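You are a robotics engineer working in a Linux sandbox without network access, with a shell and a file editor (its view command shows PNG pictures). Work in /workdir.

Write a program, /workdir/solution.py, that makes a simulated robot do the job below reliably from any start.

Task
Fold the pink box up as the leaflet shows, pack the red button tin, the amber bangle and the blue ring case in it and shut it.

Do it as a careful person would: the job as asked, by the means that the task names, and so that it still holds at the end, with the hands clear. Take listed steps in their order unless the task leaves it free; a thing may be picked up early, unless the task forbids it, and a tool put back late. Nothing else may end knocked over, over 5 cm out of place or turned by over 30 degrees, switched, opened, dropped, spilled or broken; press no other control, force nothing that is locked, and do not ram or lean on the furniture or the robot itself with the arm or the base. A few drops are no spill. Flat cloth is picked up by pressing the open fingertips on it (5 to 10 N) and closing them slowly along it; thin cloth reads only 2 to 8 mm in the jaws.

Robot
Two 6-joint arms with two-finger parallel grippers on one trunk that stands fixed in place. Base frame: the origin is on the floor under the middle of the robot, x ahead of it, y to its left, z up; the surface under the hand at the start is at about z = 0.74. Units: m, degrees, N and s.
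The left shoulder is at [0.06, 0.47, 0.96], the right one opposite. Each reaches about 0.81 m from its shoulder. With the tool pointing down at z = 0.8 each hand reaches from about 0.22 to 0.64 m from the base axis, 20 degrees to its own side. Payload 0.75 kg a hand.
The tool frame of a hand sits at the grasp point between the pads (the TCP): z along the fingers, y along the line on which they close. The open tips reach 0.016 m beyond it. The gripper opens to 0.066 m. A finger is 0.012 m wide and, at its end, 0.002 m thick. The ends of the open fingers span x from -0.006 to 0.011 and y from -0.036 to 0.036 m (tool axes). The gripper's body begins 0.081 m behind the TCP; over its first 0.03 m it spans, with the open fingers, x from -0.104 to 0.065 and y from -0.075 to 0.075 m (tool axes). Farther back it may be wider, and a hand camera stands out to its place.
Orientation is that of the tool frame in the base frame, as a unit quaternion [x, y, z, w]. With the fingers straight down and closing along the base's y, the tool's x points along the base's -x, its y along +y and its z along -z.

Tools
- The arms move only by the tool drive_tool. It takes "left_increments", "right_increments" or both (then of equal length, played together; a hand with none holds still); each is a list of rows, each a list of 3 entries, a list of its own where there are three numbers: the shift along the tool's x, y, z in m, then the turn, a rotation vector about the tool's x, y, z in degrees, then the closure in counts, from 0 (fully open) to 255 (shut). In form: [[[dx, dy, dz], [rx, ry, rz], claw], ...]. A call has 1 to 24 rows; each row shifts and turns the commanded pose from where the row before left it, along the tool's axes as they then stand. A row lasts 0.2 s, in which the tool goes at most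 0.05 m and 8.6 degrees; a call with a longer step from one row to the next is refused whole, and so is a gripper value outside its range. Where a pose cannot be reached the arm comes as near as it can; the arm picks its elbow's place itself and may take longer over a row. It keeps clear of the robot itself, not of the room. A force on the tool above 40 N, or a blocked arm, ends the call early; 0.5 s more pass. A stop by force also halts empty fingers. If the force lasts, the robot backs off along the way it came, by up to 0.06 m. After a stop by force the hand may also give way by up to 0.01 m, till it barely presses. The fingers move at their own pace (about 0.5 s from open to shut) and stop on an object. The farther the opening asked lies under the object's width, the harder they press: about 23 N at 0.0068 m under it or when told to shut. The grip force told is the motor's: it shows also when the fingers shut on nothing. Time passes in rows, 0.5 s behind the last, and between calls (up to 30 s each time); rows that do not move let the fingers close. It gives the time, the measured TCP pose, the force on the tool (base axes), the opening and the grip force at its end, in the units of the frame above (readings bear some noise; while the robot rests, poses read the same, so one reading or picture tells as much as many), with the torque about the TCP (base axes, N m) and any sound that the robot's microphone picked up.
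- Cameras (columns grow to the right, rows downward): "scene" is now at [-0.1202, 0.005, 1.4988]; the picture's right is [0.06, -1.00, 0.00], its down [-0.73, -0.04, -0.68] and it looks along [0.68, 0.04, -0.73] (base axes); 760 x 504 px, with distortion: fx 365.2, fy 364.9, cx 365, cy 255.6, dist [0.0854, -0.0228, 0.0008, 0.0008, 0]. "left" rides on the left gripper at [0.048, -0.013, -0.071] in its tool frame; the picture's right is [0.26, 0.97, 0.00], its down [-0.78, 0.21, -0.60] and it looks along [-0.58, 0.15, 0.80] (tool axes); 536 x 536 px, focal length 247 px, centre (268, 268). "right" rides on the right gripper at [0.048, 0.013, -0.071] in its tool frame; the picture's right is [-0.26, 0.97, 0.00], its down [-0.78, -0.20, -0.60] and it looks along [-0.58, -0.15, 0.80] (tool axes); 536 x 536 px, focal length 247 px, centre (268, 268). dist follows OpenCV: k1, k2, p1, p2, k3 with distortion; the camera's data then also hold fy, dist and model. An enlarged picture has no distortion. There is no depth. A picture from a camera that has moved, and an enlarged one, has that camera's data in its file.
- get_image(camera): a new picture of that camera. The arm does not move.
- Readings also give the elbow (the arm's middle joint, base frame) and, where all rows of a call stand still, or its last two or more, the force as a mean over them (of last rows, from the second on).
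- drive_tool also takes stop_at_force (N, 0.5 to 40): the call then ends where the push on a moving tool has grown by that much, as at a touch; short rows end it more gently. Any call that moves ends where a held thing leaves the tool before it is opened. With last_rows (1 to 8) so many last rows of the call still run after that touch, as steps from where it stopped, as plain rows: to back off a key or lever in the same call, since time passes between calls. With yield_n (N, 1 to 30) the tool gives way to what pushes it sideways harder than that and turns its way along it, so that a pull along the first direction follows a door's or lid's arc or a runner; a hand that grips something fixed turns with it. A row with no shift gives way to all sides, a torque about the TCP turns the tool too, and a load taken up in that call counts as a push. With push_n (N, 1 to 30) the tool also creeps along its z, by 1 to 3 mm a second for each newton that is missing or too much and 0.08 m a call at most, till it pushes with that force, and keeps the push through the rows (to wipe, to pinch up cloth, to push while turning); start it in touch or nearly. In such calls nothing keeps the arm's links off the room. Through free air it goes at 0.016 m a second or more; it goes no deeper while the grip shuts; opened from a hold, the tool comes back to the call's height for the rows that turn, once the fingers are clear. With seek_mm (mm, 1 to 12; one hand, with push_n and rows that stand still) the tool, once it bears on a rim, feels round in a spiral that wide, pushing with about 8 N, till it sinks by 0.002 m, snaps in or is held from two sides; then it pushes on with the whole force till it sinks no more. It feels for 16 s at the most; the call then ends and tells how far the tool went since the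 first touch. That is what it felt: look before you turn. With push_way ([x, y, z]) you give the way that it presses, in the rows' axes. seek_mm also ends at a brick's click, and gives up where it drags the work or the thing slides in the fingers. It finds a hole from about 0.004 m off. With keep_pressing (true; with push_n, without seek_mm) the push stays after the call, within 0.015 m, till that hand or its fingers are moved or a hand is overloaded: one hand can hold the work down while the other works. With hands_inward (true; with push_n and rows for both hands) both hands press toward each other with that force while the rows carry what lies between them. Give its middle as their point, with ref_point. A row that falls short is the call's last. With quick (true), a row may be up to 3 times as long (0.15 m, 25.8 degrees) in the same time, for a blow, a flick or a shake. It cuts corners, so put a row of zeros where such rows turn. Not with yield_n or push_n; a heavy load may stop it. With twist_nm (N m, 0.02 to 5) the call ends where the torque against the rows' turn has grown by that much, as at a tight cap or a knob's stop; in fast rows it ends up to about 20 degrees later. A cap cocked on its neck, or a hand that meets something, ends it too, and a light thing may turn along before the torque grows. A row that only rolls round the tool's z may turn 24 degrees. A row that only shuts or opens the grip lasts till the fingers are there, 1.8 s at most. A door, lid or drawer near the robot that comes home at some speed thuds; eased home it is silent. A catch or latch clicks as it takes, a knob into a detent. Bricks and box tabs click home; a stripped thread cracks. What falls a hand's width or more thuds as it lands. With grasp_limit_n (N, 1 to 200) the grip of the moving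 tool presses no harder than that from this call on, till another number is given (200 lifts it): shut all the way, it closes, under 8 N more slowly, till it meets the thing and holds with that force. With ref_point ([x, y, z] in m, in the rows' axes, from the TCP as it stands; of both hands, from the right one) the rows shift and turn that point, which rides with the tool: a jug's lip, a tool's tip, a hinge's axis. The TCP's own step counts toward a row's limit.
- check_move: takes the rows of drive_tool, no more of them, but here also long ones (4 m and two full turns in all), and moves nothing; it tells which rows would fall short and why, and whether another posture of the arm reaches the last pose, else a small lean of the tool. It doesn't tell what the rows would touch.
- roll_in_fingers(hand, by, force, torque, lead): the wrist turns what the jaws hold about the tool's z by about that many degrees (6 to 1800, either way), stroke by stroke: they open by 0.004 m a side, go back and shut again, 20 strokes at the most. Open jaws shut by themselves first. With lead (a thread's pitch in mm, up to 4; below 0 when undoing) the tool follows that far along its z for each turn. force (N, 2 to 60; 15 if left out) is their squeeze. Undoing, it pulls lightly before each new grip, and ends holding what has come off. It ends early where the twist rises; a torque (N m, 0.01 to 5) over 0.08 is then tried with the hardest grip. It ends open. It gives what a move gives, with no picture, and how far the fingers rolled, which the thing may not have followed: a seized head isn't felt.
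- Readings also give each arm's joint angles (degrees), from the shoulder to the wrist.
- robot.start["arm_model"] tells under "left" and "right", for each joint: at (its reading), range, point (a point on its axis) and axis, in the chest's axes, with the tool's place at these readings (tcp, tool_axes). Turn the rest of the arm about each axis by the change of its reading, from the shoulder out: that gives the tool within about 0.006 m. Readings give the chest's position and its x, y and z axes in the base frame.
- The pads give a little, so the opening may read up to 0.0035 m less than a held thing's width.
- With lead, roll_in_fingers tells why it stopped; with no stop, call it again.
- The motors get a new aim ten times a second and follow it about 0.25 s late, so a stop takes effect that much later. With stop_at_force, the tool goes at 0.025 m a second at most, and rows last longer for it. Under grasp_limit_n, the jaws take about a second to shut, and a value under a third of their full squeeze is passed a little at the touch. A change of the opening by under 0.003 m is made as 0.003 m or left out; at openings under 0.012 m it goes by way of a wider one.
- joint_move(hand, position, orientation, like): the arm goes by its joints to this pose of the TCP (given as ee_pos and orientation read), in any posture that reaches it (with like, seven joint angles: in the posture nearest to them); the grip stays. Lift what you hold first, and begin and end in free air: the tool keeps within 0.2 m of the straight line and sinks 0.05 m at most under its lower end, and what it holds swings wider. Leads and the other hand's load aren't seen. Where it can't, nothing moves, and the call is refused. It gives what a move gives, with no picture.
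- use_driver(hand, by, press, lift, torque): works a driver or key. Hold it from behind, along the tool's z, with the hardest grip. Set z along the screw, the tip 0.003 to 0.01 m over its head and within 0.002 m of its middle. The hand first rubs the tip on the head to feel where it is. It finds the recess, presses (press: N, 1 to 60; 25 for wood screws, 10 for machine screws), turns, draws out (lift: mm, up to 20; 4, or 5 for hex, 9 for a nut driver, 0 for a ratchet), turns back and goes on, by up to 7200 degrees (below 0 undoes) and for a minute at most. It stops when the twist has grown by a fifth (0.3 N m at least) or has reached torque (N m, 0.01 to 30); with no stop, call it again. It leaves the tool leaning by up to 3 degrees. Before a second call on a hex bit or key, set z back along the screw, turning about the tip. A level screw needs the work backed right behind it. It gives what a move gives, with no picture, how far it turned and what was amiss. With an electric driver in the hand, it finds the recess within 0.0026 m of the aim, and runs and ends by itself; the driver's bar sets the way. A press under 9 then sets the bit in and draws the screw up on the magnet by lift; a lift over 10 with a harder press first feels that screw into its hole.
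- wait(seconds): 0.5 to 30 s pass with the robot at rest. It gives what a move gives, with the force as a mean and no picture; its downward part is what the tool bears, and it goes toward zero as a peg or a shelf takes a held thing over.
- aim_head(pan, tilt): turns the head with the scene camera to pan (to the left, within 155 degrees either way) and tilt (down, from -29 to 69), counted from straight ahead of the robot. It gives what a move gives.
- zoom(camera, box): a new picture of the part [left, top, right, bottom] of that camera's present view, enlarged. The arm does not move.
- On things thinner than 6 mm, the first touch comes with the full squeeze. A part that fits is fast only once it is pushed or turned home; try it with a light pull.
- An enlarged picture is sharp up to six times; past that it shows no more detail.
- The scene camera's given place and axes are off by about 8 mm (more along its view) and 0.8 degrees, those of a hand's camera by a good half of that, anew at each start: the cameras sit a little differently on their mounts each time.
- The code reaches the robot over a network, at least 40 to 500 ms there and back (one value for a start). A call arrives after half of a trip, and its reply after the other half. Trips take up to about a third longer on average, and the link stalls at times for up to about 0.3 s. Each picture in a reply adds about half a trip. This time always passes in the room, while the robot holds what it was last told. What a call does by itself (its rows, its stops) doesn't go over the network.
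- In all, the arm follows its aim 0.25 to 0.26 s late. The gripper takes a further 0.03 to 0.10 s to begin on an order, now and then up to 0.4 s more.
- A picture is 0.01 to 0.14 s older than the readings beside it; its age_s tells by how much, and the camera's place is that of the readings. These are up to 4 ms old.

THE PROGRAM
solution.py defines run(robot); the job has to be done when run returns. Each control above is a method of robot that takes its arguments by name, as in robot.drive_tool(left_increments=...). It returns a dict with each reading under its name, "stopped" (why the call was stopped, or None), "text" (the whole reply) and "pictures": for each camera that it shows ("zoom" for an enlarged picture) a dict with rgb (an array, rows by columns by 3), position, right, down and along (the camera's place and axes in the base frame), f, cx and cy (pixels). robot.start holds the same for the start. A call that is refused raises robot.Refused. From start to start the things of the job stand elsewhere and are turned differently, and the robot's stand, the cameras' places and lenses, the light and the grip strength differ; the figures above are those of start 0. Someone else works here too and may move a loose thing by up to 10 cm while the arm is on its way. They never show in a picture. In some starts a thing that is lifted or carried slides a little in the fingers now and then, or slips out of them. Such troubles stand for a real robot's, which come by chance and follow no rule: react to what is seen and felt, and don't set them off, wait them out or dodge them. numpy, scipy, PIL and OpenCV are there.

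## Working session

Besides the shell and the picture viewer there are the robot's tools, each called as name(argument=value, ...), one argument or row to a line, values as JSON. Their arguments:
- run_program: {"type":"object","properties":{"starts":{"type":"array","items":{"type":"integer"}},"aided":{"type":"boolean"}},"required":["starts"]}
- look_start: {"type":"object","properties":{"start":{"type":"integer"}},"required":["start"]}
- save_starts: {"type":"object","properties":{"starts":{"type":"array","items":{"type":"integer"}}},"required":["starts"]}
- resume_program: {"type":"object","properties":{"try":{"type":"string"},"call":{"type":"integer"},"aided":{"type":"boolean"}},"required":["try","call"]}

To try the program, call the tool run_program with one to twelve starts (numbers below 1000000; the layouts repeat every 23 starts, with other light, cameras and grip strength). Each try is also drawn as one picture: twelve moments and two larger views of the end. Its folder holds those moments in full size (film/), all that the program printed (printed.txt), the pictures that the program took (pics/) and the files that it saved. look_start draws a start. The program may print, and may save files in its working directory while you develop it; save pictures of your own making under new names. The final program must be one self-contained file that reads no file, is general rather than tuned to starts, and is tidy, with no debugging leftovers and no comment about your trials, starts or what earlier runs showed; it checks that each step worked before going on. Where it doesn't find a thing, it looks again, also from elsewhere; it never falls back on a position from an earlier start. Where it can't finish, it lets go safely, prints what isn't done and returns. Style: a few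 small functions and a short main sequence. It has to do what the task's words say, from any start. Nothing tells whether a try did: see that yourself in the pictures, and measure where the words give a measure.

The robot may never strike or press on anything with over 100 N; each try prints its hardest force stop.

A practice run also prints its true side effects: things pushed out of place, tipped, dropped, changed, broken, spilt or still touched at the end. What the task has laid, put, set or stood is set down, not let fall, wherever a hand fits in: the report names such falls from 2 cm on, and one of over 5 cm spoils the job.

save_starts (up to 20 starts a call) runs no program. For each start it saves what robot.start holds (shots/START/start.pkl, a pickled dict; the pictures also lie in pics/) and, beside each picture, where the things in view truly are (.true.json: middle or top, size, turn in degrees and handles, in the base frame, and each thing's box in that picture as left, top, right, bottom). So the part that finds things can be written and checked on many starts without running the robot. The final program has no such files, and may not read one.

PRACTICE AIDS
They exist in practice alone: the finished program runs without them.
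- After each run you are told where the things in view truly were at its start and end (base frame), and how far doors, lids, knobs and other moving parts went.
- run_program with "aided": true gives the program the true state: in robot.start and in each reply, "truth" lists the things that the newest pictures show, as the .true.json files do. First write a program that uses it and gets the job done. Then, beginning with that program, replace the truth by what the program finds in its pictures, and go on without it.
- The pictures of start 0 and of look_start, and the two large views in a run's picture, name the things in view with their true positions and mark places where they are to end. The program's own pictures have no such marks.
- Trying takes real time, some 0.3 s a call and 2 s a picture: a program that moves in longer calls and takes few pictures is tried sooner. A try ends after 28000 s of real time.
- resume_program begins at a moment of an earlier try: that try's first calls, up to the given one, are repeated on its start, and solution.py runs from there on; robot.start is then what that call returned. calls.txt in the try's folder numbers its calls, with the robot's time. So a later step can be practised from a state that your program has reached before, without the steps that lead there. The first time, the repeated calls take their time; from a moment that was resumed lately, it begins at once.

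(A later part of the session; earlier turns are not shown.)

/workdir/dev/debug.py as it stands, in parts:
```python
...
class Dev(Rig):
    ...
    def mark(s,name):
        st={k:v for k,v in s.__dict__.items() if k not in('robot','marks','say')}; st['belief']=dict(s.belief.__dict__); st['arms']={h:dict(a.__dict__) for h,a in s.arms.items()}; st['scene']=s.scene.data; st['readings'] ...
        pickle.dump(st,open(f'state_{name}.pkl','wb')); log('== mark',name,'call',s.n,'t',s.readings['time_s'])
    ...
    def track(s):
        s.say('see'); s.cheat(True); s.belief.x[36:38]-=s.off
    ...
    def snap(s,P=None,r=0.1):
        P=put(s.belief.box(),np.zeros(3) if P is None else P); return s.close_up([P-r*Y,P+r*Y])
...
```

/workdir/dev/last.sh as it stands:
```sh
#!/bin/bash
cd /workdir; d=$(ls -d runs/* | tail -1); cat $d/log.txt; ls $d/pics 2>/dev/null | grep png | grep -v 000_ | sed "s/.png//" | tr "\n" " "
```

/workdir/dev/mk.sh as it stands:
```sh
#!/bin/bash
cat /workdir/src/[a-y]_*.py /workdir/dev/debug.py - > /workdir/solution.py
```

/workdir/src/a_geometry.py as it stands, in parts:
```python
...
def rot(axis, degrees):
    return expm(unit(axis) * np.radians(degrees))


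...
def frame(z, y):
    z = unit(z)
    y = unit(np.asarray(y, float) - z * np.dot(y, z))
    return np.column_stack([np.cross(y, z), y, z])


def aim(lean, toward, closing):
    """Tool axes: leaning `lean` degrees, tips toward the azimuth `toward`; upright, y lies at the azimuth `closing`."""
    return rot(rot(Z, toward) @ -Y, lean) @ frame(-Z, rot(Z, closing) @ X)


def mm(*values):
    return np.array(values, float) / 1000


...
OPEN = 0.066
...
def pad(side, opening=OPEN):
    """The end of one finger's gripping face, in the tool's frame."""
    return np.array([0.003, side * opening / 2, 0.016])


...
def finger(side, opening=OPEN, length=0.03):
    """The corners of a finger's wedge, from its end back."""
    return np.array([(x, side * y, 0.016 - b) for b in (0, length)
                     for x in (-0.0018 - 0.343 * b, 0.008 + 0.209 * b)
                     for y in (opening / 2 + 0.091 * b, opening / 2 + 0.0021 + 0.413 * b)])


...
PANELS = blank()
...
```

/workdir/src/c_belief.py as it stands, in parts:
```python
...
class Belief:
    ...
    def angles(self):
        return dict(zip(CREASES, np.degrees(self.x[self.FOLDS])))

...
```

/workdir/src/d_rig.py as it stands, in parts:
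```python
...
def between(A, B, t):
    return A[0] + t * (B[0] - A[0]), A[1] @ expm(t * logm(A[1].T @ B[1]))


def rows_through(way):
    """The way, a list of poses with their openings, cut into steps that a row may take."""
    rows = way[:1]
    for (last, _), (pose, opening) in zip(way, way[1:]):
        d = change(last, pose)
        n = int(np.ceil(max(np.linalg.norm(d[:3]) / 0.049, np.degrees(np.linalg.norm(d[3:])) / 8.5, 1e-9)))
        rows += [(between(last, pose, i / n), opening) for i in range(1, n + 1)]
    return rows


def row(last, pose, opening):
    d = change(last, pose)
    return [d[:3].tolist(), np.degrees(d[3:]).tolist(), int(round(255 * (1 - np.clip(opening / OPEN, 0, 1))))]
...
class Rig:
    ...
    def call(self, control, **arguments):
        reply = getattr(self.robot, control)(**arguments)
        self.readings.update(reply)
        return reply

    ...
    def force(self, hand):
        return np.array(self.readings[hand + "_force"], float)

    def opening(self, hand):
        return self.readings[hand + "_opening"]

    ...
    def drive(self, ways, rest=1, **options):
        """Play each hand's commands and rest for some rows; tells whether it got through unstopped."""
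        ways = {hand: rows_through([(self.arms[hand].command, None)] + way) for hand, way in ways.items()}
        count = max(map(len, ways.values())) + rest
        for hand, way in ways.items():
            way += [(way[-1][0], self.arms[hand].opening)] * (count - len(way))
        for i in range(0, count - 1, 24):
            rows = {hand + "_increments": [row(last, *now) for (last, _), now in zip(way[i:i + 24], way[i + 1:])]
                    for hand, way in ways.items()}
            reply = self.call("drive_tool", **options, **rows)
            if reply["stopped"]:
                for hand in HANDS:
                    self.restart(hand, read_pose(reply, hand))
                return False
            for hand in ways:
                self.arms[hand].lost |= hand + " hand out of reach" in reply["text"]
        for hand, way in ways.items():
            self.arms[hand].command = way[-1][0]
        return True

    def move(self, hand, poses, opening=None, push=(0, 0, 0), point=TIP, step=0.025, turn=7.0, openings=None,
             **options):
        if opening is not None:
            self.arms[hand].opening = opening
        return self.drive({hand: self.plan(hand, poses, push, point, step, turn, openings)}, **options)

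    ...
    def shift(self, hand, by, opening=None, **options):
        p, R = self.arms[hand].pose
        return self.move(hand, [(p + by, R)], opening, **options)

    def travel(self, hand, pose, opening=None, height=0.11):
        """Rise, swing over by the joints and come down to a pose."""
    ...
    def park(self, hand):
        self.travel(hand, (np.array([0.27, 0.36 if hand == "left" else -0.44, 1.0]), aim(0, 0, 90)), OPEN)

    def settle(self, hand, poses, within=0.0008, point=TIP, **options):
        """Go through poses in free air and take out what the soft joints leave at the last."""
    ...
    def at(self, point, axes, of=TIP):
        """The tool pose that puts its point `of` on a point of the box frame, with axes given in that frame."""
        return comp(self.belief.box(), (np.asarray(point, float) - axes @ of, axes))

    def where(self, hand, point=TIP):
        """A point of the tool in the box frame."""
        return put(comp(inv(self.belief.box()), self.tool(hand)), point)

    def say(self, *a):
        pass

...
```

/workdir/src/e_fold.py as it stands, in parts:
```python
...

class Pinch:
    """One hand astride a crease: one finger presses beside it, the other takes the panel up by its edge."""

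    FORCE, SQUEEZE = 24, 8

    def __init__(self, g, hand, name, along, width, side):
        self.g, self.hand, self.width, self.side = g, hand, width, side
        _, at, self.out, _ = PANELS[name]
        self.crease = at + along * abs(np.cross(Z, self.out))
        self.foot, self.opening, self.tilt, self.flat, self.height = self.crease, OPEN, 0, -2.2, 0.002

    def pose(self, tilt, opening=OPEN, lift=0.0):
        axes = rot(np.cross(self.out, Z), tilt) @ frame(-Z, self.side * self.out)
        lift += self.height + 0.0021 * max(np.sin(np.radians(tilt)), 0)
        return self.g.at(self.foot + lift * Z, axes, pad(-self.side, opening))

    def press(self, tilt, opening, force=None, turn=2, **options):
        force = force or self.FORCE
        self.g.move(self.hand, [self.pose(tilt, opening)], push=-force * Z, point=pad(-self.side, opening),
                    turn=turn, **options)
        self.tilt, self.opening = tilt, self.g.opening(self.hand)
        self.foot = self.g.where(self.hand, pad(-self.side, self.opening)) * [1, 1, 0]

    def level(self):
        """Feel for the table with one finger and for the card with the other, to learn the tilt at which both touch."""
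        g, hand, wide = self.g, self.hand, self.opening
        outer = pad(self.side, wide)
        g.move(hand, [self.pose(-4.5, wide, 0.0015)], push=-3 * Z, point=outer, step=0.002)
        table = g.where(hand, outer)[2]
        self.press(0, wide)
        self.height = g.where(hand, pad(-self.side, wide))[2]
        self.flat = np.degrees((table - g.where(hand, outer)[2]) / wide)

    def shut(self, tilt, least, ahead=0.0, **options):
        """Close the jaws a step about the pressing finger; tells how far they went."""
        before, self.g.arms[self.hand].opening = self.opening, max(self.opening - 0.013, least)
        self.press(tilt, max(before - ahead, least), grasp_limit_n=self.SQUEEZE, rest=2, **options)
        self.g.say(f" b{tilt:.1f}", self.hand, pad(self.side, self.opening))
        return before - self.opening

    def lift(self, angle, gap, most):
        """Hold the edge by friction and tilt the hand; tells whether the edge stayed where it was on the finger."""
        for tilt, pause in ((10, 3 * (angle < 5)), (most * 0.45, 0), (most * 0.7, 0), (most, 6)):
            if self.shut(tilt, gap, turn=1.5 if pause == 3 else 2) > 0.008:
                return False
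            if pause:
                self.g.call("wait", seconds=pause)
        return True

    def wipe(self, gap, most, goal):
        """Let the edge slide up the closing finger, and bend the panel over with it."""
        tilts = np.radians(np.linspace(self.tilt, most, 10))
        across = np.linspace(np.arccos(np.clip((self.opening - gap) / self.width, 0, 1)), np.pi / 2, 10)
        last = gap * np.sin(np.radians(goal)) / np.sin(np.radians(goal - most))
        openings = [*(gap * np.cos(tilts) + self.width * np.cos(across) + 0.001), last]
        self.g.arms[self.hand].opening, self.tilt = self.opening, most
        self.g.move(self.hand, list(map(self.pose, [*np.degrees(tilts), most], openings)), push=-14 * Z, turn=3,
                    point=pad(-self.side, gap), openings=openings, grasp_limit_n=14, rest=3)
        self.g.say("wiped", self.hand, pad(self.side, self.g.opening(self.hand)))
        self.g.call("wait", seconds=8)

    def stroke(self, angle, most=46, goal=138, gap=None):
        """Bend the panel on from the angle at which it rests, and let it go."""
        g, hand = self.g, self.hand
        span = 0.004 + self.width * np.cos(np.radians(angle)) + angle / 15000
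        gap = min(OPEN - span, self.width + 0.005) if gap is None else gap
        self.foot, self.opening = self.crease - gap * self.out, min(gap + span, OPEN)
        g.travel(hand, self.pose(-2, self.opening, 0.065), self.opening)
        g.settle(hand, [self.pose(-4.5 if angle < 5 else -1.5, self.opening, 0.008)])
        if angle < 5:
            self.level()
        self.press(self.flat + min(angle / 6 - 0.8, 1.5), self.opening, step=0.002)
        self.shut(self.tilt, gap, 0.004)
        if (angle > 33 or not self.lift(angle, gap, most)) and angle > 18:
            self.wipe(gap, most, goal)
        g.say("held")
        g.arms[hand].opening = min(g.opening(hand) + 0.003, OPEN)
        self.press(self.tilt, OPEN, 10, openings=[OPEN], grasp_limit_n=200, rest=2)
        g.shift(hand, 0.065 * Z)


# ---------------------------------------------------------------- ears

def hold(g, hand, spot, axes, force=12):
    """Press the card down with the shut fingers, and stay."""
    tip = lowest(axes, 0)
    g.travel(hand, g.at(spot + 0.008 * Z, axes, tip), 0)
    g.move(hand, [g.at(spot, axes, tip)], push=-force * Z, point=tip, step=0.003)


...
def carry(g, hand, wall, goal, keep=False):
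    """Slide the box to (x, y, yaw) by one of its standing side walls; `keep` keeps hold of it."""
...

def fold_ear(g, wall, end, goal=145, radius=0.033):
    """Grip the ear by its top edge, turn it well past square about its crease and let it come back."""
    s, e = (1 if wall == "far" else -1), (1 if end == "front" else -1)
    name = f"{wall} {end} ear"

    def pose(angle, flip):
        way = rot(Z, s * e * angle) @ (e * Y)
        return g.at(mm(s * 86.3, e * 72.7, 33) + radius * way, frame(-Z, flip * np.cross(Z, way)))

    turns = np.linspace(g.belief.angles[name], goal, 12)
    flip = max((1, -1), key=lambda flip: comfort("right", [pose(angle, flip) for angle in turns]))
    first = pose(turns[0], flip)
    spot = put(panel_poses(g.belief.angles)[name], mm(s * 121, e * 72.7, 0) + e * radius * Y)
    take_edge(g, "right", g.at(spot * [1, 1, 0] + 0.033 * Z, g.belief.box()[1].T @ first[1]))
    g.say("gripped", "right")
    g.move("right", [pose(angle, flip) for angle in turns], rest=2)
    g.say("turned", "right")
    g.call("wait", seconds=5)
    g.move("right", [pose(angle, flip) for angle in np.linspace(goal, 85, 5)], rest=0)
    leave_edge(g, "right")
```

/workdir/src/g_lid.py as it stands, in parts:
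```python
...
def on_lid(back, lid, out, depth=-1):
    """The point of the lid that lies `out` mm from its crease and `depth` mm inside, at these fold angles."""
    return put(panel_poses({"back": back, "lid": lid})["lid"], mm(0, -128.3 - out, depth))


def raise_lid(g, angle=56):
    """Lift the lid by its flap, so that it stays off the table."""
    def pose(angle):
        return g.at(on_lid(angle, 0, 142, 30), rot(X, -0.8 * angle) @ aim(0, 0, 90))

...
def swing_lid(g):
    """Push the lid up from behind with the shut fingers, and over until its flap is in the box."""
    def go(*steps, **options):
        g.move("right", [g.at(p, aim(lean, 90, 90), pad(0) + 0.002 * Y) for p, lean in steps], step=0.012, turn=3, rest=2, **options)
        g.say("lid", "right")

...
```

View /workdir/pics/m.png

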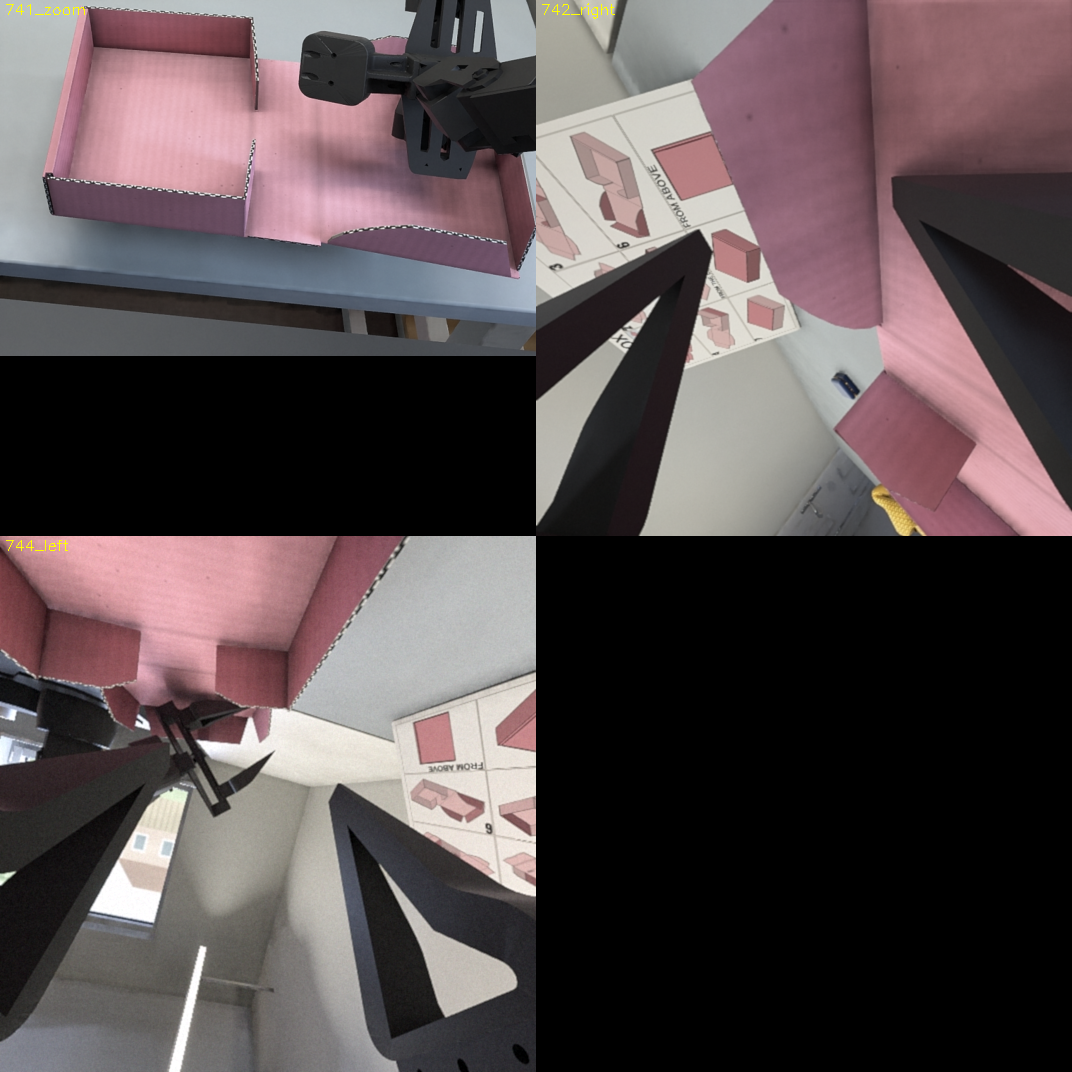

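```bash
cd /workdir; python3 - <<'E'
s=open('src/e_fold.py').read()
a=s.index('class Pinch:'); b=s.index('# ---------------------------------------------------------------- ears')
s=s[:a]+'''class Pinch:
    """One hand astride a crease: one finger presses beside it, the other takes the panel up by its edge."""

    FORCE, SQUEEZE = 22, 8

    def __init__(self, g, hand, name, along, width, side):
        self.g, self.hand, self.width, self.side = g, hand, width, side
        _, at, self.out, _ = PANELS[name]
        self.crease = at + along * abs(np.cross(Z, self.out))
        self.foot, self.opening, self.tilt, self.flat, self.height = self.crease, OPEN, 0, -2.2, 0.002
        self.extra = 0

    def pose(self, tilt, opening=OPEN, lift=0.0):
        axes = rot(np.cross(self.out, Z), tilt) @ frame(-Z, self.side * self.out)
        lift += self.height + 0.0021 * max(np.sin(np.radians(tilt)), 0)
        return self.g.at(self.foot + lift * Z, axes, pad(-self.side, opening))

    def press(self, tilts, widths, force=FORCE, turn=2, **options):
        """Go through these tilts and openings about the pressing finger, and make up for any force that it lacks."""
        g, hand = self.g, self.hand
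        g.move(hand, list(map(self.pose, tilts, widths)), push=-(force + self.extra) * Z,
               point=pad(-self.side, widths[-1]), turn=turn, **options)
        self.tilt, self.opening = tilts[-1], g.opening(hand)
        self.foot = g.where(hand, pad(-self.side, self.opening)) * [1, 1, 0]
        self.extra = np.clip(self.extra + 0.8 * (force - g.force(hand)[2]), -4, 16)

    def level(self):
        """Feel for the table with one finger and for the card with the other, to learn the tilt at which both touch."""
        g, hand, wide = self.g, self.hand, self.opening
        outer = pad(self.side, wide)
        g.move(hand, [self.pose(-4.5, wide, 0.0015)], push=-3 * Z, point=outer, step=0.002)
        table = g.where(hand, outer)[2]
        self.press([0], [wide], 18)
        self.height = g.where(hand, pad(-self.side, wide))[2]
        self.flat = np.degrees((table - g.where(hand, outer)[2]) / wide)

    def shut(self, tilt, least, ahead=0.0):
        """Close the jaws a step about the pressing finger; tells how far they went."""
        before, self.g.arms[self.hand].opening = self.opening, max(self.opening - 0.013, least)
        self.press([tilt], [max(before - ahead, least)], grasp_limit_n=self.SQUEEZE, rest=2)
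        self.g.say(f" b{tilt:.1f} x{self.extra:.0f}", self.hand, pad(self.side, self.opening))
        return before - self.opening

    def lift(self, gap, most):
        """Hold the edge by friction and tilt the hand; tells whether the edge stayed where it was on the finger."""
        for tilt in np.linspace(4, most, 7):
            if self.shut(tilt, gap) > 0.007:
                return False
        self.g.call("wait", seconds=6)
        return True

    def wipe(self, gap, most, goal):
        """Let the edge slide up the closing finger, and bend the panel over with it."""
        tilts = np.linspace(self.tilt, most, 9)
        across = np.linspace(np.arccos(np.clip((self.opening - gap) / self.width, 0, 1)), np.pi / 2, 9)
        last = gap * np.sin(np.radians(goal)) / np.sin(np.radians(goal - most))
        tilts, widths = [*tilts, most], [*(gap * np.cos(np.radians(tilts)) + self.width * np.cos(across) + 0.001), last]
        self.g.arms[self.hand].opening = self.opening
        for part in (slice(1, 3), slice(3, 6), slice(6, 9), slice(9, 10)):
            self.press(tilts[part], widths[part], turn=3, openings=widths[part], grasp_limit_n=12, rest=2)
            self.g.say(f"wiped x{self.extra:.0f}", self.hand, pad(self.side, self.opening))
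            if self.opening > widths[part][-1] + 0.009:
                break
        self.g.call("wait", seconds=8)

    def stroke(self, angle, most=46, goal=138):
        """Bend the panel on from the angle at which it rests, and let it go."""
        g, hand = self.g, self.hand
        span = 0.004 + self.width * np.cos(np.radians(angle)) + angle / 15000
        gap = min(OPEN - span, 0.024)
        self.foot, self.opening = self.crease - gap * self.out, min(gap + span, OPEN)
        g.travel(hand, self.pose(-2, self.opening, 0.065), self.opening)
        g.settle(hand, [self.pose(-4.5 if angle < 5 else -1.5, self.opening, 0.008)])
        if angle < 5:
            self.level()
        self.press([self.flat + min(angle / 6 - 0.8, 1.5)], [self.opening], step=0.002)
        self.shut(self.tilt, gap, 0.004)
        if (angle > 33 or not self.lift(gap, most)) and angle > 18:
            self.wipe(gap, most, goal)
        g.say("held")
        g.arms[hand].opening = min(g.opening(hand) + 0.003, OPEN)
        self.press([self.tilt], [OPEN], 8, openings=[OPEN], grasp_limit_n=200, rest=2)
        g.shift(hand, 0.065 * Z)


'''+s[b:]
open('src/e_fold.py','w').write(s)
E
dev/mk.sh <<'E'
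def see(g): g.snap(mm(0,-100,0),0.2); g.track()
def main(g):
    for i in range(5):
        Pinch(g,'right','far wing',-.214,0.0443,-1).stroke(g.belief.angles['far wing'],goal=160); see(g)
        if g.belief.angles['far wing']>80: break
    else: return
    g.mark('wings')
    hold(g,'left',mm(0,72.5,54.5),aim(46,-90,0),16); g.say('hold','left')
    raise_lid(g); g.mark('raised')
    swing_lid(g); g.park('right'); g.park('left'); see(g)
E
```

```text
(no output)
```

resume_program(
  try="052_start5",
  call=612,
  aided=true,
)

```text
start 5: the program ran to its end; ended at 1538 s after 68 calls; force stops 1, the hardest at 42 N; side effects: none; picture: runs/057_start5/film.png
truly, at the start (base frame, m): pink box middle [0.416, -0.016, 0.741], turned 178.0 degrees; red button tin middle [0.443, 0.259, 0.749], turned -97.0 degrees; pink box inside top [0.416, -0.017, 0.742], turned 178.0 degrees; amber bangle middle [0.56, 0.279, 0.749], turned -93.0 degrees; blue ring case middle [0.59, 0.191, 0.752], turned 130.0 degrees; pink box right side middle [0.303, -0.012, 0.741], turned to -0.0 degrees (shut 90.0, open 0.0); pink box right back ear middle [0.3, -0.114, 0.741], turned to 0.0 degrees (shut 90.0, open 0.0); pink box inner wall middle [0.421, 0.144, 0.741], turned to -0.0 degrees (shut 90.0, open 0.0); small folded orange t-shirt middle [0.44, 0.485, 0.771], turned -89.0 degrees; pink box wall top middle [0.42, 0.115, 0.741], turned to -0.0 degrees (shut 90.0, open 0.0); pink box right front ear middle [0.307, 0.09, 0.741], turned to -0.0 degrees (shut 90.0, open 0.0); pink box back wall middle [0.412, -0.118, 0.741], turned to -0.0 degrees (shut 90.0, open 0.0); pink box right lid wing middle [0.307, -0.215, 0.741], turned to 0.0 degrees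 (shut 90.0, open 0.0); small folded blue t-shirt middle [0.443, 0.489, 0.75], turned -91.0 degrees; pink box front wall middle [0.419, 0.086, 0.741], turned to -0.0 degrees (shut 90.0, open 0.0); pink box lid middle [0.409, -0.215, 0.741], turned to 0.0 degrees (shut 90.0, open 0.0)
truly, at the end (base frame, m): pink box middle [0.381, 0.011, 0.741], turned 177.0 degrees; red button tin middle [0.443, 0.259, 0.749], turned -97.0 degrees; pink box inside top [0.381, 0.009, 0.742], turned 177.0 degrees; amber bangle middle [0.56, 0.279, 0.749], turned -93.0 degrees; blue ring case middle [0.59, 0.191, 0.752], turned 130.0 degrees; small folded orange t-shirt middle [0.44, 0.485, 0.771], turned -89.0 degrees; small folded blue t-shirt middle [0.443, 0.489, 0.75], turned -91.0 degrees; pink box lid flap middle [0.374, -0.125, 0.914], turned to 81.2 degrees (shut 90.0, open 0.0); pink box right front ear middle [0.328, 0.086, 0.768], turned to 89.9 degrees (shut 90.0, open 0.0); pink box wall top middle [0.385, 0.084, 0.794], turned to 81.5 degrees (shut 90.0, open 0.0); pink box lid middle [0.374, -0.128, 0.837], turned to 45.8 degrees (shut 90.0, open 0.0); pink box right lid wing middle [0.292, -0.105, 0.845], turned to 88.0 degrees (shut 90.0, open 0.0); pink box front wall middle [0.385, 0.087, 0.768], turned to 89.5 degrees (shut 90.0, open 0.0); pink box inner wall middle [0.385, 0.08, 0.769], turned to 97.7 degrees (shut 90.0, open 0.0); pink box left lid wing middle [0.476, -0.13, 0.841], turned to 11.5 degrees (shut 90.0, open 0.0); pink box right side middle [0.295, 0.015, 0.768], turned to 88.7 degrees (shut 90.0, open 0.0)
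truly, parts that move: pink box right side turns from 90 (shut) to 0 (open) degrees: -0 at the start, -0 to 88.8 on the way, 88.7 at the end; pink box right back ear turns from 90 (shut) to 0 (open) degrees: 0 at the start, 0 to 172 on the way, 103.2 at the end; pink box inner wall turns from 90 (shut) to 0 (open) degrees: -0 at the start, -0 to 97.7 on the way, 97.7 at the end; pink box wall top turns from 90 (shut) to 0 (open) degrees: -0 at the start, -0 to 81.5 on the way, 81.5 at the end; pink box right front ear turns from 90 (shut) to 0 (open) degrees: -0 at the start, -0 to 90.9 on the way, 89.9 at the end; pink box back wall turns from 90 (shut) to 0 (open) degrees: -0 at the start, -0.1 to 73.5 on the way, 29.9 at the end; pink box right lid wing turns from 90 (shut) to 0 (open) degrees: 0 at the start, 0 to 113.5 on the way, 88 at the end; pink box front wall turns from 90 (shut) to 0 (open) degrees: -0 at the start, -0 to 90.5 on the way, 89.5 at the end
```

```bash
cd /workdir; dev/last.sh | cut -c1-140
```

```text
621  b-2.9 x2 r [ 128.1 -213.5   -1.3] F[-1.  0. 22.] op62/6  box[-3  1  1]0 
622  b4.0 x3 r [ 127.5 -213.5    5.5] F[ 0.  0. 20.] op61/9 fW=9 box[-3  1  1]0 
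623  b11.0 x6 r [ 125.8 -213.3   13. ] F[ 4.  2. 19.] op60/7 fW=19 box[-3  1  1]0 
624  b18.0 x10 r [ 123.1 -213.4   19.7] F[ 7.  3. 17.] op59/9 fW=28 box[-3  1  1]0 
625  b25.0 x12 r [ 119.  -213.4   26.6] F[ 8.  4. 20.] op58/9 fW=38 box[-3  1  1]0 
626  b32.0 x14 r [ 114.5 -213.6   31.4] F[ 9.  3. 19.] op55/6 fW=46 box[-3  1  1]0 
627  b39.0 x13 r [ 110.4 -213.7   35.2] F[ 9.  2. 23.] op54/6 fW=53 box[-3  1  1]0 
628  b46.0 x10 r [ 104.9 -213.6   38.4] F[ 9.  1. 27.] op52/5 fW=60 box[-3  1  1]0 
629 held     box[-3  1  1]0 
632 see     fW=33 box[-6  0  1]-1 
639  b-0.7 x0 r [ 117.4 -216.7    0.4] F[-2. -0. 18.] op58/5 fW=36 box[-4  1  1]0 
640 wiped x8 r [ 110.6 -217.    11.4] F[ 5.  4. 12.] op53/1 fW=58 box[-4  1  1]0 
641 wiped x12 r [  90.2 -218.3   19.1] F[ 7.  4. 17.] op36/0 fW=95 box[-4  1  1]0 
642 wiped x7 r [  68.7 -217.    12.7] F[ 8.  1. 28.] op15/0 fW=140 box[-4  1  1]0 
   STOP 643 stopped in row 5 (right hand): the held thing left the tool; the commanded pose is now the measured one
643 wiped x16 r [  66.8 -216.3   13. ] F[ 1. -1.  9.] op2/15 fW=141 box[-4  1  1]0 
644 held    fW=140 box[-4  1  1]0 
   STOP 645 stopped in row 18 (right hand): the force on the tool passed its limit at 42 N (the readings are from after th
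647 see     fW=81 box[-9  5  1]-4 
== mark wings call 647 t 1452.9
649 hold    l [ 1.  73.6 55.4] F[-3.  2. 17.] op0/26  box[-4  0  1]0 
654 raised  r [   1.2 -159.9  182.6] F[-4. -6.  2.] op1/18 lid=22 flap=73 box[-3  0  1]1 
== mark raised call 658 t 1488.7
660 lid     r [   8.8 -188.6  128.5] F[ 2. -1.  1.] op0/26 fFE=91 lid=60 flap=81 box[5 6 1]1 
661 lid     r [   3.  -114.3  152.7] F[-2. -1.  0.] op0/25 lid=59 box[5 6 1]1 
662 lid     r [ 19.4 -81.5 106.9] F[ -2. -12.   5.] op0/26 back=37 lid=76 fW=80 fBE=85 box[5 6 2]1 1
663 lid     r [ 29.2 -75.1 107.8] F[ -4. -21.  10.] op0/26 back=39 lid=74 fW=78 box[12 10  2]2 1
664 lid     r [ 41.5 -69.1 106.6] F[ -2. -23.  10.] op0/26 back=41 lid=73 fW=77 box[20 14  1]5 
665 lid     r [ 55.  -61.7 107.2] F[ -0. -27.  14.] op0/26 back=44 lid=72 fW=76 box[28 17  1]10 
   STOP 666 stopped in row 3 (right hand): the arm was blocked (hand on something outside); the commanded pose is now the 
666 lid     r [ 71.1 -57.  105.6] F[3. 0. 0.] op0/26 back=45 nW=88 lid=71 box[38 20  1]16 
667 lid     r [ 4.2 10.4 96.4] F[-1. -3.  2.] op0/26 nBE=168 back=69 nW=102 fFE=90 lid=84 box[23 19  1]5 
== mark ajar call 667 t 1512.4
668 lid     r [ 2.  21.7 89.9] F[-2. -4.  1.] op0/26 nBE=170 back=70 nW=101 lid=89 box[23 19  1]5 
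669 lid     r [ 2.  29.2 82.6] F[-2. -5.  3.] op0/26 nBE=172 back=70 nW=101 lid=93 box[23 19  1]5 
672 lid     r [ 0.6 38.1 77.2] F[-2. -3.  3.] op0/26 nW=102 lid=96 box[22 26  1]4 
673 lid     r [ 0.5 42.6 66.3] F[-2. -4.  6.] op0/25 back=73 nW=110 lid=99 box[22 26  1]4 
674 lid     r [-0.4 41.6 64.6] F[2. 2. 8.] op0/25 nW=113 box[22 26  1]4 
680 see     nBE=103 back=30 nW=88 lid=46 fW=12 fBE=85 box[20 39  1]1 
== mark end call 680 t 1537.5
683_zoom 703_zoom 719_zoom 747_zoom 753_zoom 
```

```bash
cd /workdir; ls runs/057_start5/film; sed -n '648,662p' runs/057_start5/calls.txt; python3 - <<'E'
import cv2,glob,numpy as np
fs=sorted(glob.glob('/workdir/runs/057_start5/film/*.png'))
ims=[cv2.resize(cv2.imread(f)[200:440,300:620],None,fx=1.25,fy=1.25) for f in fs[4:12]]
for im,f in zip(ims,fs[4:12]): cv2.putText(im,f.split('/')[-1],(5,15),0,0.5,(0,255,255))
cv2.imwrite('/workdir/pics/m.png',np.vstack([np.hstack(ims[:4]),np.hstack(ims[4:8])]))
E
```

```text
00_1372s.png
01_1372s.png
02_1447s.png
03_1447s.png
04_1447s.png
05_1447s.png
06_1523s.png
07_1523s.png
08_1523s.png
09_1523s.png
10_1538s.png
11_1538s.png
648 1459.1 s drive_tool
649 1460.9 s drive_tool
650 1465.7 s drive_tool
651 1467.3 s drive_tool
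652 1468.5 s drive_tool
653 1472.0 s drive_tool
654 1476.7 s drive_tool
655 1482.5 s wait
656 1485.3 s drive_tool
657 1487.2 s drive_tool
658 1488.7 s drive_tool
659 1493.8 s drive_tool
660 1497.4 s drive_tool
661 1500.3 s drive_tool
662 1502.9 s drive_tool
```

View /workdir/pics/m.png

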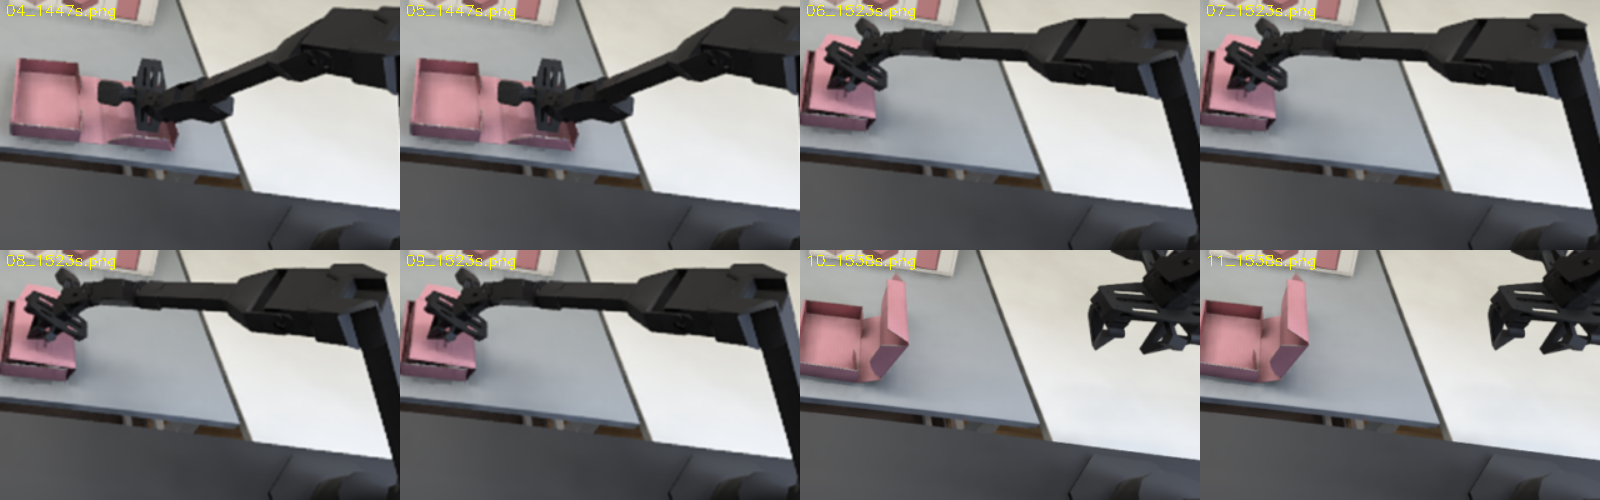

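```bash
cd /workdir; python3 - <<'E'
s=open('src/d_rig.py').read()
s=s.replace("""        rows += [(between(last, pose, i / n), opening) for i in range(1, n + 1)]
    return rows
""","""        rows += [(between(last, pose, i / n), opening) for i in range(1, n + 1)]
    for i in range(len(rows) - 2, 0, -1):
        if abs(rows[i][1] - rows[i + 1][1]) < 0.0033:  # the gripper makes no smaller steps
            rows[i] = rows[i][0], rows[i + 1][1]
    return rows
""")
s=s.replace("""        ways = {hand: rows_through([(self.arms[hand].command, None)] + way) for hand, way in ways.items()}
        count = max(map(len, ways.values())) + rest
        for hand, way in ways.items():
            way += [(way[-1][0], self.arms[hand].opening)] * (count - len(way))
""","""        ways = {hand: [(self.arms[hand].command, None)] + way for hand, way in ways.items()}
        ways = {hand: rows_through(way + [(way[-1][0], self.arms[hand].opening)] * rest) for hand, way in ways.items()}
        count = max(map(len, ways.values()))
        for hand, way in ways.items():
            way += [(way[-1][0], self.arms[hand].opening)] * (count - len(way))
""")
open('src/d_rig.py','w').write(s)
s=open('src/e_fold.py').read()
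s=s.replace("""        g.move(hand, list(map(self.pose, tilts, widths)), push=-(force + self.extra) * Z,
               point=pad(-self.side, widths[-1]), turn=turn, **options)
""","""        if g.move(hand, list(map(self.pose, tilts, widths)), push=-(force + self.extra) * Z,
                  point=pad(-self.side, widths[-1]), turn=turn, **options):
            self.extra = np.clip(self.extra + 0.8 * (force - g.force(hand)[2]), -4, 15)
""")
s=s.replace("""        self.extra = np.clip(self.extra + 0.8 * (force - g.force(hand)[2]), -4, 16)
""","")
s=s.replace("""        g.arms[hand].opening = min(g.opening(hand) + 0.003, OPEN)
        self.press([self.tilt], [OPEN], 8,""","""        g.arms[hand].opening, self.extra = min(g.opening(hand) + 0.004, OPEN), 0
        self.press([self.tilt], [OPEN], 10,""")
s=s.replace("def fold_ear(g, wall, end, goal=145, radius=0.033):","def fold_ear(g, wall, end, goal=145, radius=0.036):")
s=s.replace("mm(s * 86.3, e * 72.7, 33)","mm(s * 86.3, e * 72.7, 36)").replace("+ 0.033 * Z, g.belief","+ 0.036 * Z, g.belief").replace("mm(s * 121, e * 72.7, 0)","mm(s * 124, e * 72.7, 0)")
open('src/e_fold.py','w').write(s)
s=open('src/g_lid.py').read()
s=s.replace("on_lid(angle, 0, 142, 30), rot(X, -0.8 * angle)","on_lid(angle, 0, 142 + min(angle / 3, 3), 30), rot(X, -0.82 * angle)")
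open('src/g_lid.py','w').write(s)
E
cp runs/057_start5/state_wings.pkl dev/state.pkl
dev/mk.sh <<'E'
def see(g): g.snap(mm(0,-100,0),0.2); g.track()
def main(g):
    Pinch(g,'right','far wing',-.214,0.0443,-1).stroke(g.belief.angles['far wing'],goal=160); g.park('right'); see(g)
    carry(g,'right','far',np.array([.36,-.05,0])); g.park('right'); see(g)
    hold(g,'left',mm(0,72.5,54.5),aim(46,-90,0),16); g.say('hold','left')
    for w in('far','near'): fold_ear(g,w,'back',157); see(g)
    g.park('right'); see(g)
    g.mark('wings')
    raise_lid(g); g.mark('raised')
    swing_lid(g); g.park('right'); g.park('left'); see(g)
E
```

```text
(no output)
```

resume_program(
  try="057_start5",
  call=647,
  aided=true,
)

```text
start 5: the program ran to its end; ended at 1662 s after 78 calls; force stops 1, the hardest at 42 N; side effects: none; picture: runs/058_start5/film.png
truly, at the start (base frame, m): pink box middle [0.416, -0.016, 0.741], turned 178.0 degrees; red button tin middle [0.443, 0.259, 0.749], turned -97.0 degrees; pink box inside top [0.416, -0.017, 0.742], turned 178.0 degrees; amber bangle middle [0.56, 0.279, 0.749], turned -93.0 degrees; blue ring case middle [0.59, 0.191, 0.752], turned 130.0 degrees; pink box right side middle [0.303, -0.012, 0.741], turned to -0.0 degrees (shut 90.0, open 0.0); pink box right back ear middle [0.3, -0.114, 0.741], turned to 0.0 degrees (shut 90.0, open 0.0); pink box inner wall middle [0.421, 0.144, 0.741], turned to -0.0 degrees (shut 90.0, open 0.0); small folded orange t-shirt middle [0.44, 0.485, 0.771], turned -89.0 degrees; pink box wall top middle [0.42, 0.115, 0.741], turned to -0.0 degrees (shut 90.0, open 0.0); pink box right front ear middle [0.307, 0.09, 0.741], turned to -0.0 degrees (shut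 90.0, open 0.0); pink box back wall middle [0.412, -0.118, 0.741], turned to -0.0 degrees (shut 90.0, open 0.0); pink box right lid wing middle [0.307, -0.215, 0.741], turned to 0.0 degrees (shut 90.0, open 0.0); small folded blue t-shirt middle [0.443, 0.489, 0.75], turned -91.0 degrees; pink box front wall middle [0.419, 0.086, 0.741], turned to -0.0 degrees (shut 90.0, open 0.0); pink box lid middle [0.409, -0.215, 0.741], turned to 0.0 degrees (shut 90.0, open 0.0)
truly, at the end (base frame, m): pink box middle [0.345, 0.171, 0.741], turned 176.0 degrees; red button tin middle [0.444, 0.266, 0.749], turned -99.0 degrees; pink box inside top [0.345, 0.169, 0.742], turned 176.0 degrees; amber bangle middle [0.56, 0.279, 0.749], turned -93.0 degrees; blue ring case middle [0.59, 0.191, 0.752], turned 130.0 degrees; pink box wall top middle [0.351, 0.244, 0.794], turned to 82.1 degrees (shut 90.0, open 0.0); pink box front wall middle [0.351, 0.246, 0.768], turned to 89.5 degrees (shut 90.0, open 0.0); pink box inner wall middle [0.35, 0.24, 0.769], turned to 97.0 degrees (shut 90.0, open 0.0); pink box right side middle [0.259, 0.177, 0.768], turned to 89.6 degrees (shut 90.0, open 0.0); small folded orange t-shirt middle [0.44, 0.485, 0.771], turned -89.0 degrees; small folded blue t-shirt middle [0.443, 0.489, 0.75], turned -91.0 degrees; pink box right back ear middle [0.282, 0.104, 0.768], turned to 93.3 degrees (shut 90.0, open 0.0); pink box left side middle [0.432, 0.164, 0.768], turned to 89.0 degrees (shut 90.0, open 0.0); pink box left back ear middle [0.398, 0.096, 0.768], turned to 93.3 degrees (shut 90.0, open 0.0); pink box right lid wing middle [0.251, 0.022, 0.829], turned to 87.9 degrees (shut 90.0, open 0.0); pink box back wall middle [0.338, 0.07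, 0.749], turned to 18.1 degrees (shut 90.0, open 0.0)
truly, parts that move: pink box right side turns from 90 (shut) to 0 (open) degrees: -0 at the start, -0 to 90 on the way, 89.6 at the end; pink box right back ear turns from 90 (shut) to 0 (open) degrees: 0 at the start, 0 to 156.8 on the way, 93.3 at the end; pink box inner wall turns from 90 (shut) to 0 (open) degrees: -0 at the start, -0 to 97.7 on the way, 97 at the end; pink box wall top turns from 90 (shut) to 0 (open) degrees: -0 at the start, -0 to 82.1 on the way, 82.1 at the end; pink box right front ear turns from 90 (shut) to 0 (open) degrees: -0 at the start, -0 to 90.9 on the way, 90.7 at the end; pink box back wall turns from 90 (shut) to 0 (open) degrees: -0 at the start, -0.1 to 46.4 on the way, 18.1 at the end; pink box right lid wing turns from 90 (shut) to 0 (open) degrees: 0 at the start, 0 to 88.4 on the way, 87.9 at the end; pink box front wall turns from 90 (shut) to 0 (open) degrees: -0 at the start, -0 to 90.5 on the way, 89.5 at the end
```

```bash
cd /workdir; dev/last.sh | cut -c1-140
```

```text
653  b-0.7 x1 r [  85.6 -214.9    0.3] F[-3. -2. 18.] op30/4 fW=86 box[-4  1  1]0 
654 wiped x8 r [  83.7 -215.5    6.8] F[ 6.  2. 13.] op28/0 fW=101 box[-4  1  1]0 
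655 wiped x7 r [  76.4 -215.6   12.9] F[ 3.  0. 24.] op23/0 fW=126 box[-4  1  1]0 
656 wiped x2 r [  67.1 -214.9   13.1] F[ 5. -0. 28.] op16/0 fW=146 box[-4  1  1]0 
   STOP 657 stopped in row 5 (right hand): the held thing left the tool; the commanded pose is now the measured one
657 wiped x2 r [  63.5 -213.6   13. ] F[-4. -5. 14.] op5/21 fW=150 box[-1  1  1]0 
658 held    fW=149 box[-1  1  1]0 
662 see     fW=87 box[-5  3  1]-2 
671 see      box[-4  2  1]0 
673 hold    l [ 2.3 74.  55.5] F[-2.  3. 16.] op0/26  box[-4  1  1]0 
677 gripped r [ 52.5 -77.   36.6] F[-0. -1.  4.] op1/17 nFE=91 front=90 box[-3  1  1]0 
678 turned  r [ 73.4 -42.   36.3] F[-4. -5.  0.] op1/17 fBE=156 box[-4  1  1]0 
683 see     fBE=85 box[-3  1  1]0 
687 gripped r [-50.7 -75.2  36.7] F[-1. -3.  5.] op1/18 nBE=87 box[-4  1  1]0 
688 turned  r [-71.7 -40.2  36.3] F[-0.  1.  1.] op2/17 nBE=157 nFE=90 box[-4  0  1]0 
693 see     near=90 nBE=86 box[-4  0  1]0 
695 see      box[-4  1  1]0 
== mark wings call 695 t 1586.1
699 raised  r [   1.8 -164.3  180.7] F[-4. -5.  1.] op1/17 lid=13 flap=77 box[-3  1  1]1 
== mark raised call 703 t 1611.6
705 lid     r [   8.5 -190.3  125.4] F[ 1. -2.  1.] op0/26 front=90 lid=62 flap=85 box[2 7 1]1 
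706 lid     r [   2.9 -116.2  148.9] F[-3. -2.  1.] op0/26 lid=56 box[2 7 1]1 
707 lid     r [ 11.7 -75.3 110.5] F[ -8. -13.  13.] op0/25 nBE=94 back=43 lid=72 box[6 8 1]2 
708 lid     r [ 21.5 -71.8 110.6] F[ -7. -20.  17.] op0/26 nBE=99 nFE=91 back=44 fFE=91 box[12 11  1]5 
709 lid     r [ 33.9 -67.5 110.8] F[ -7. -23.  18.] op0/25 nBE=104 back=45 lid=70 box[20 14  1]9 
710 lid     r [ 48.3 -62.  111. ] F[ -5. -28.  20.] op0/26 nBE=110 back=46 lid=70 box[28 18  1]13 
   STOP 711 stopped in row 4 (right hand): the arm was blocked (hand on something outside); the commanded pose is now the 
711 lid     r [ 65.4 -58.9 109.6] F[3. 1. 1.] op0/26  box[37 22  1]19 
712 lid     r [-1.4 13.7 93. ] F[-3. -2. -0.] op0/26 nBE=94 inner=97 back=19 lid=36 fBE=94 far=89 box[-15 219   1]-4 
== mark ajar call 712 t 1635.9
713 lid     r [-0.9 23.6 87.3] F[-2. -2.  1.] op0/26 back=20 lid=38 box[-15 219   1]-4 
714 lid     r [-0.9 31.8 80.1] F[-2. -3.  0.] op0/27 back=21 lid=38 box[-15 220   1]-4 
717 lid     r [-0.9 37.4 73. ] F[-3. -2.  1.] op0/26 fFE=90 box[-15 220   1]-4 
718 lid     r [-2.8 40.9 59.6] F[-1. -3.  2.] op0/26 lid=38 box[-15 220   1]-4 
719 lid     r [-5.7 37.2 52.9] F[ 0. -0.  1.] op0/26 back=21 lid=36 box[-15 220   1]-4 
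725 see     back=18 front=90 lid=34 box[-16 221   1]-4 
== mark end call 725 t 1661.0
720_zoom 735_zoom 744_zoom 757_zoom 767_zoom 769_zoom 795_zoom 800_zoom 
```

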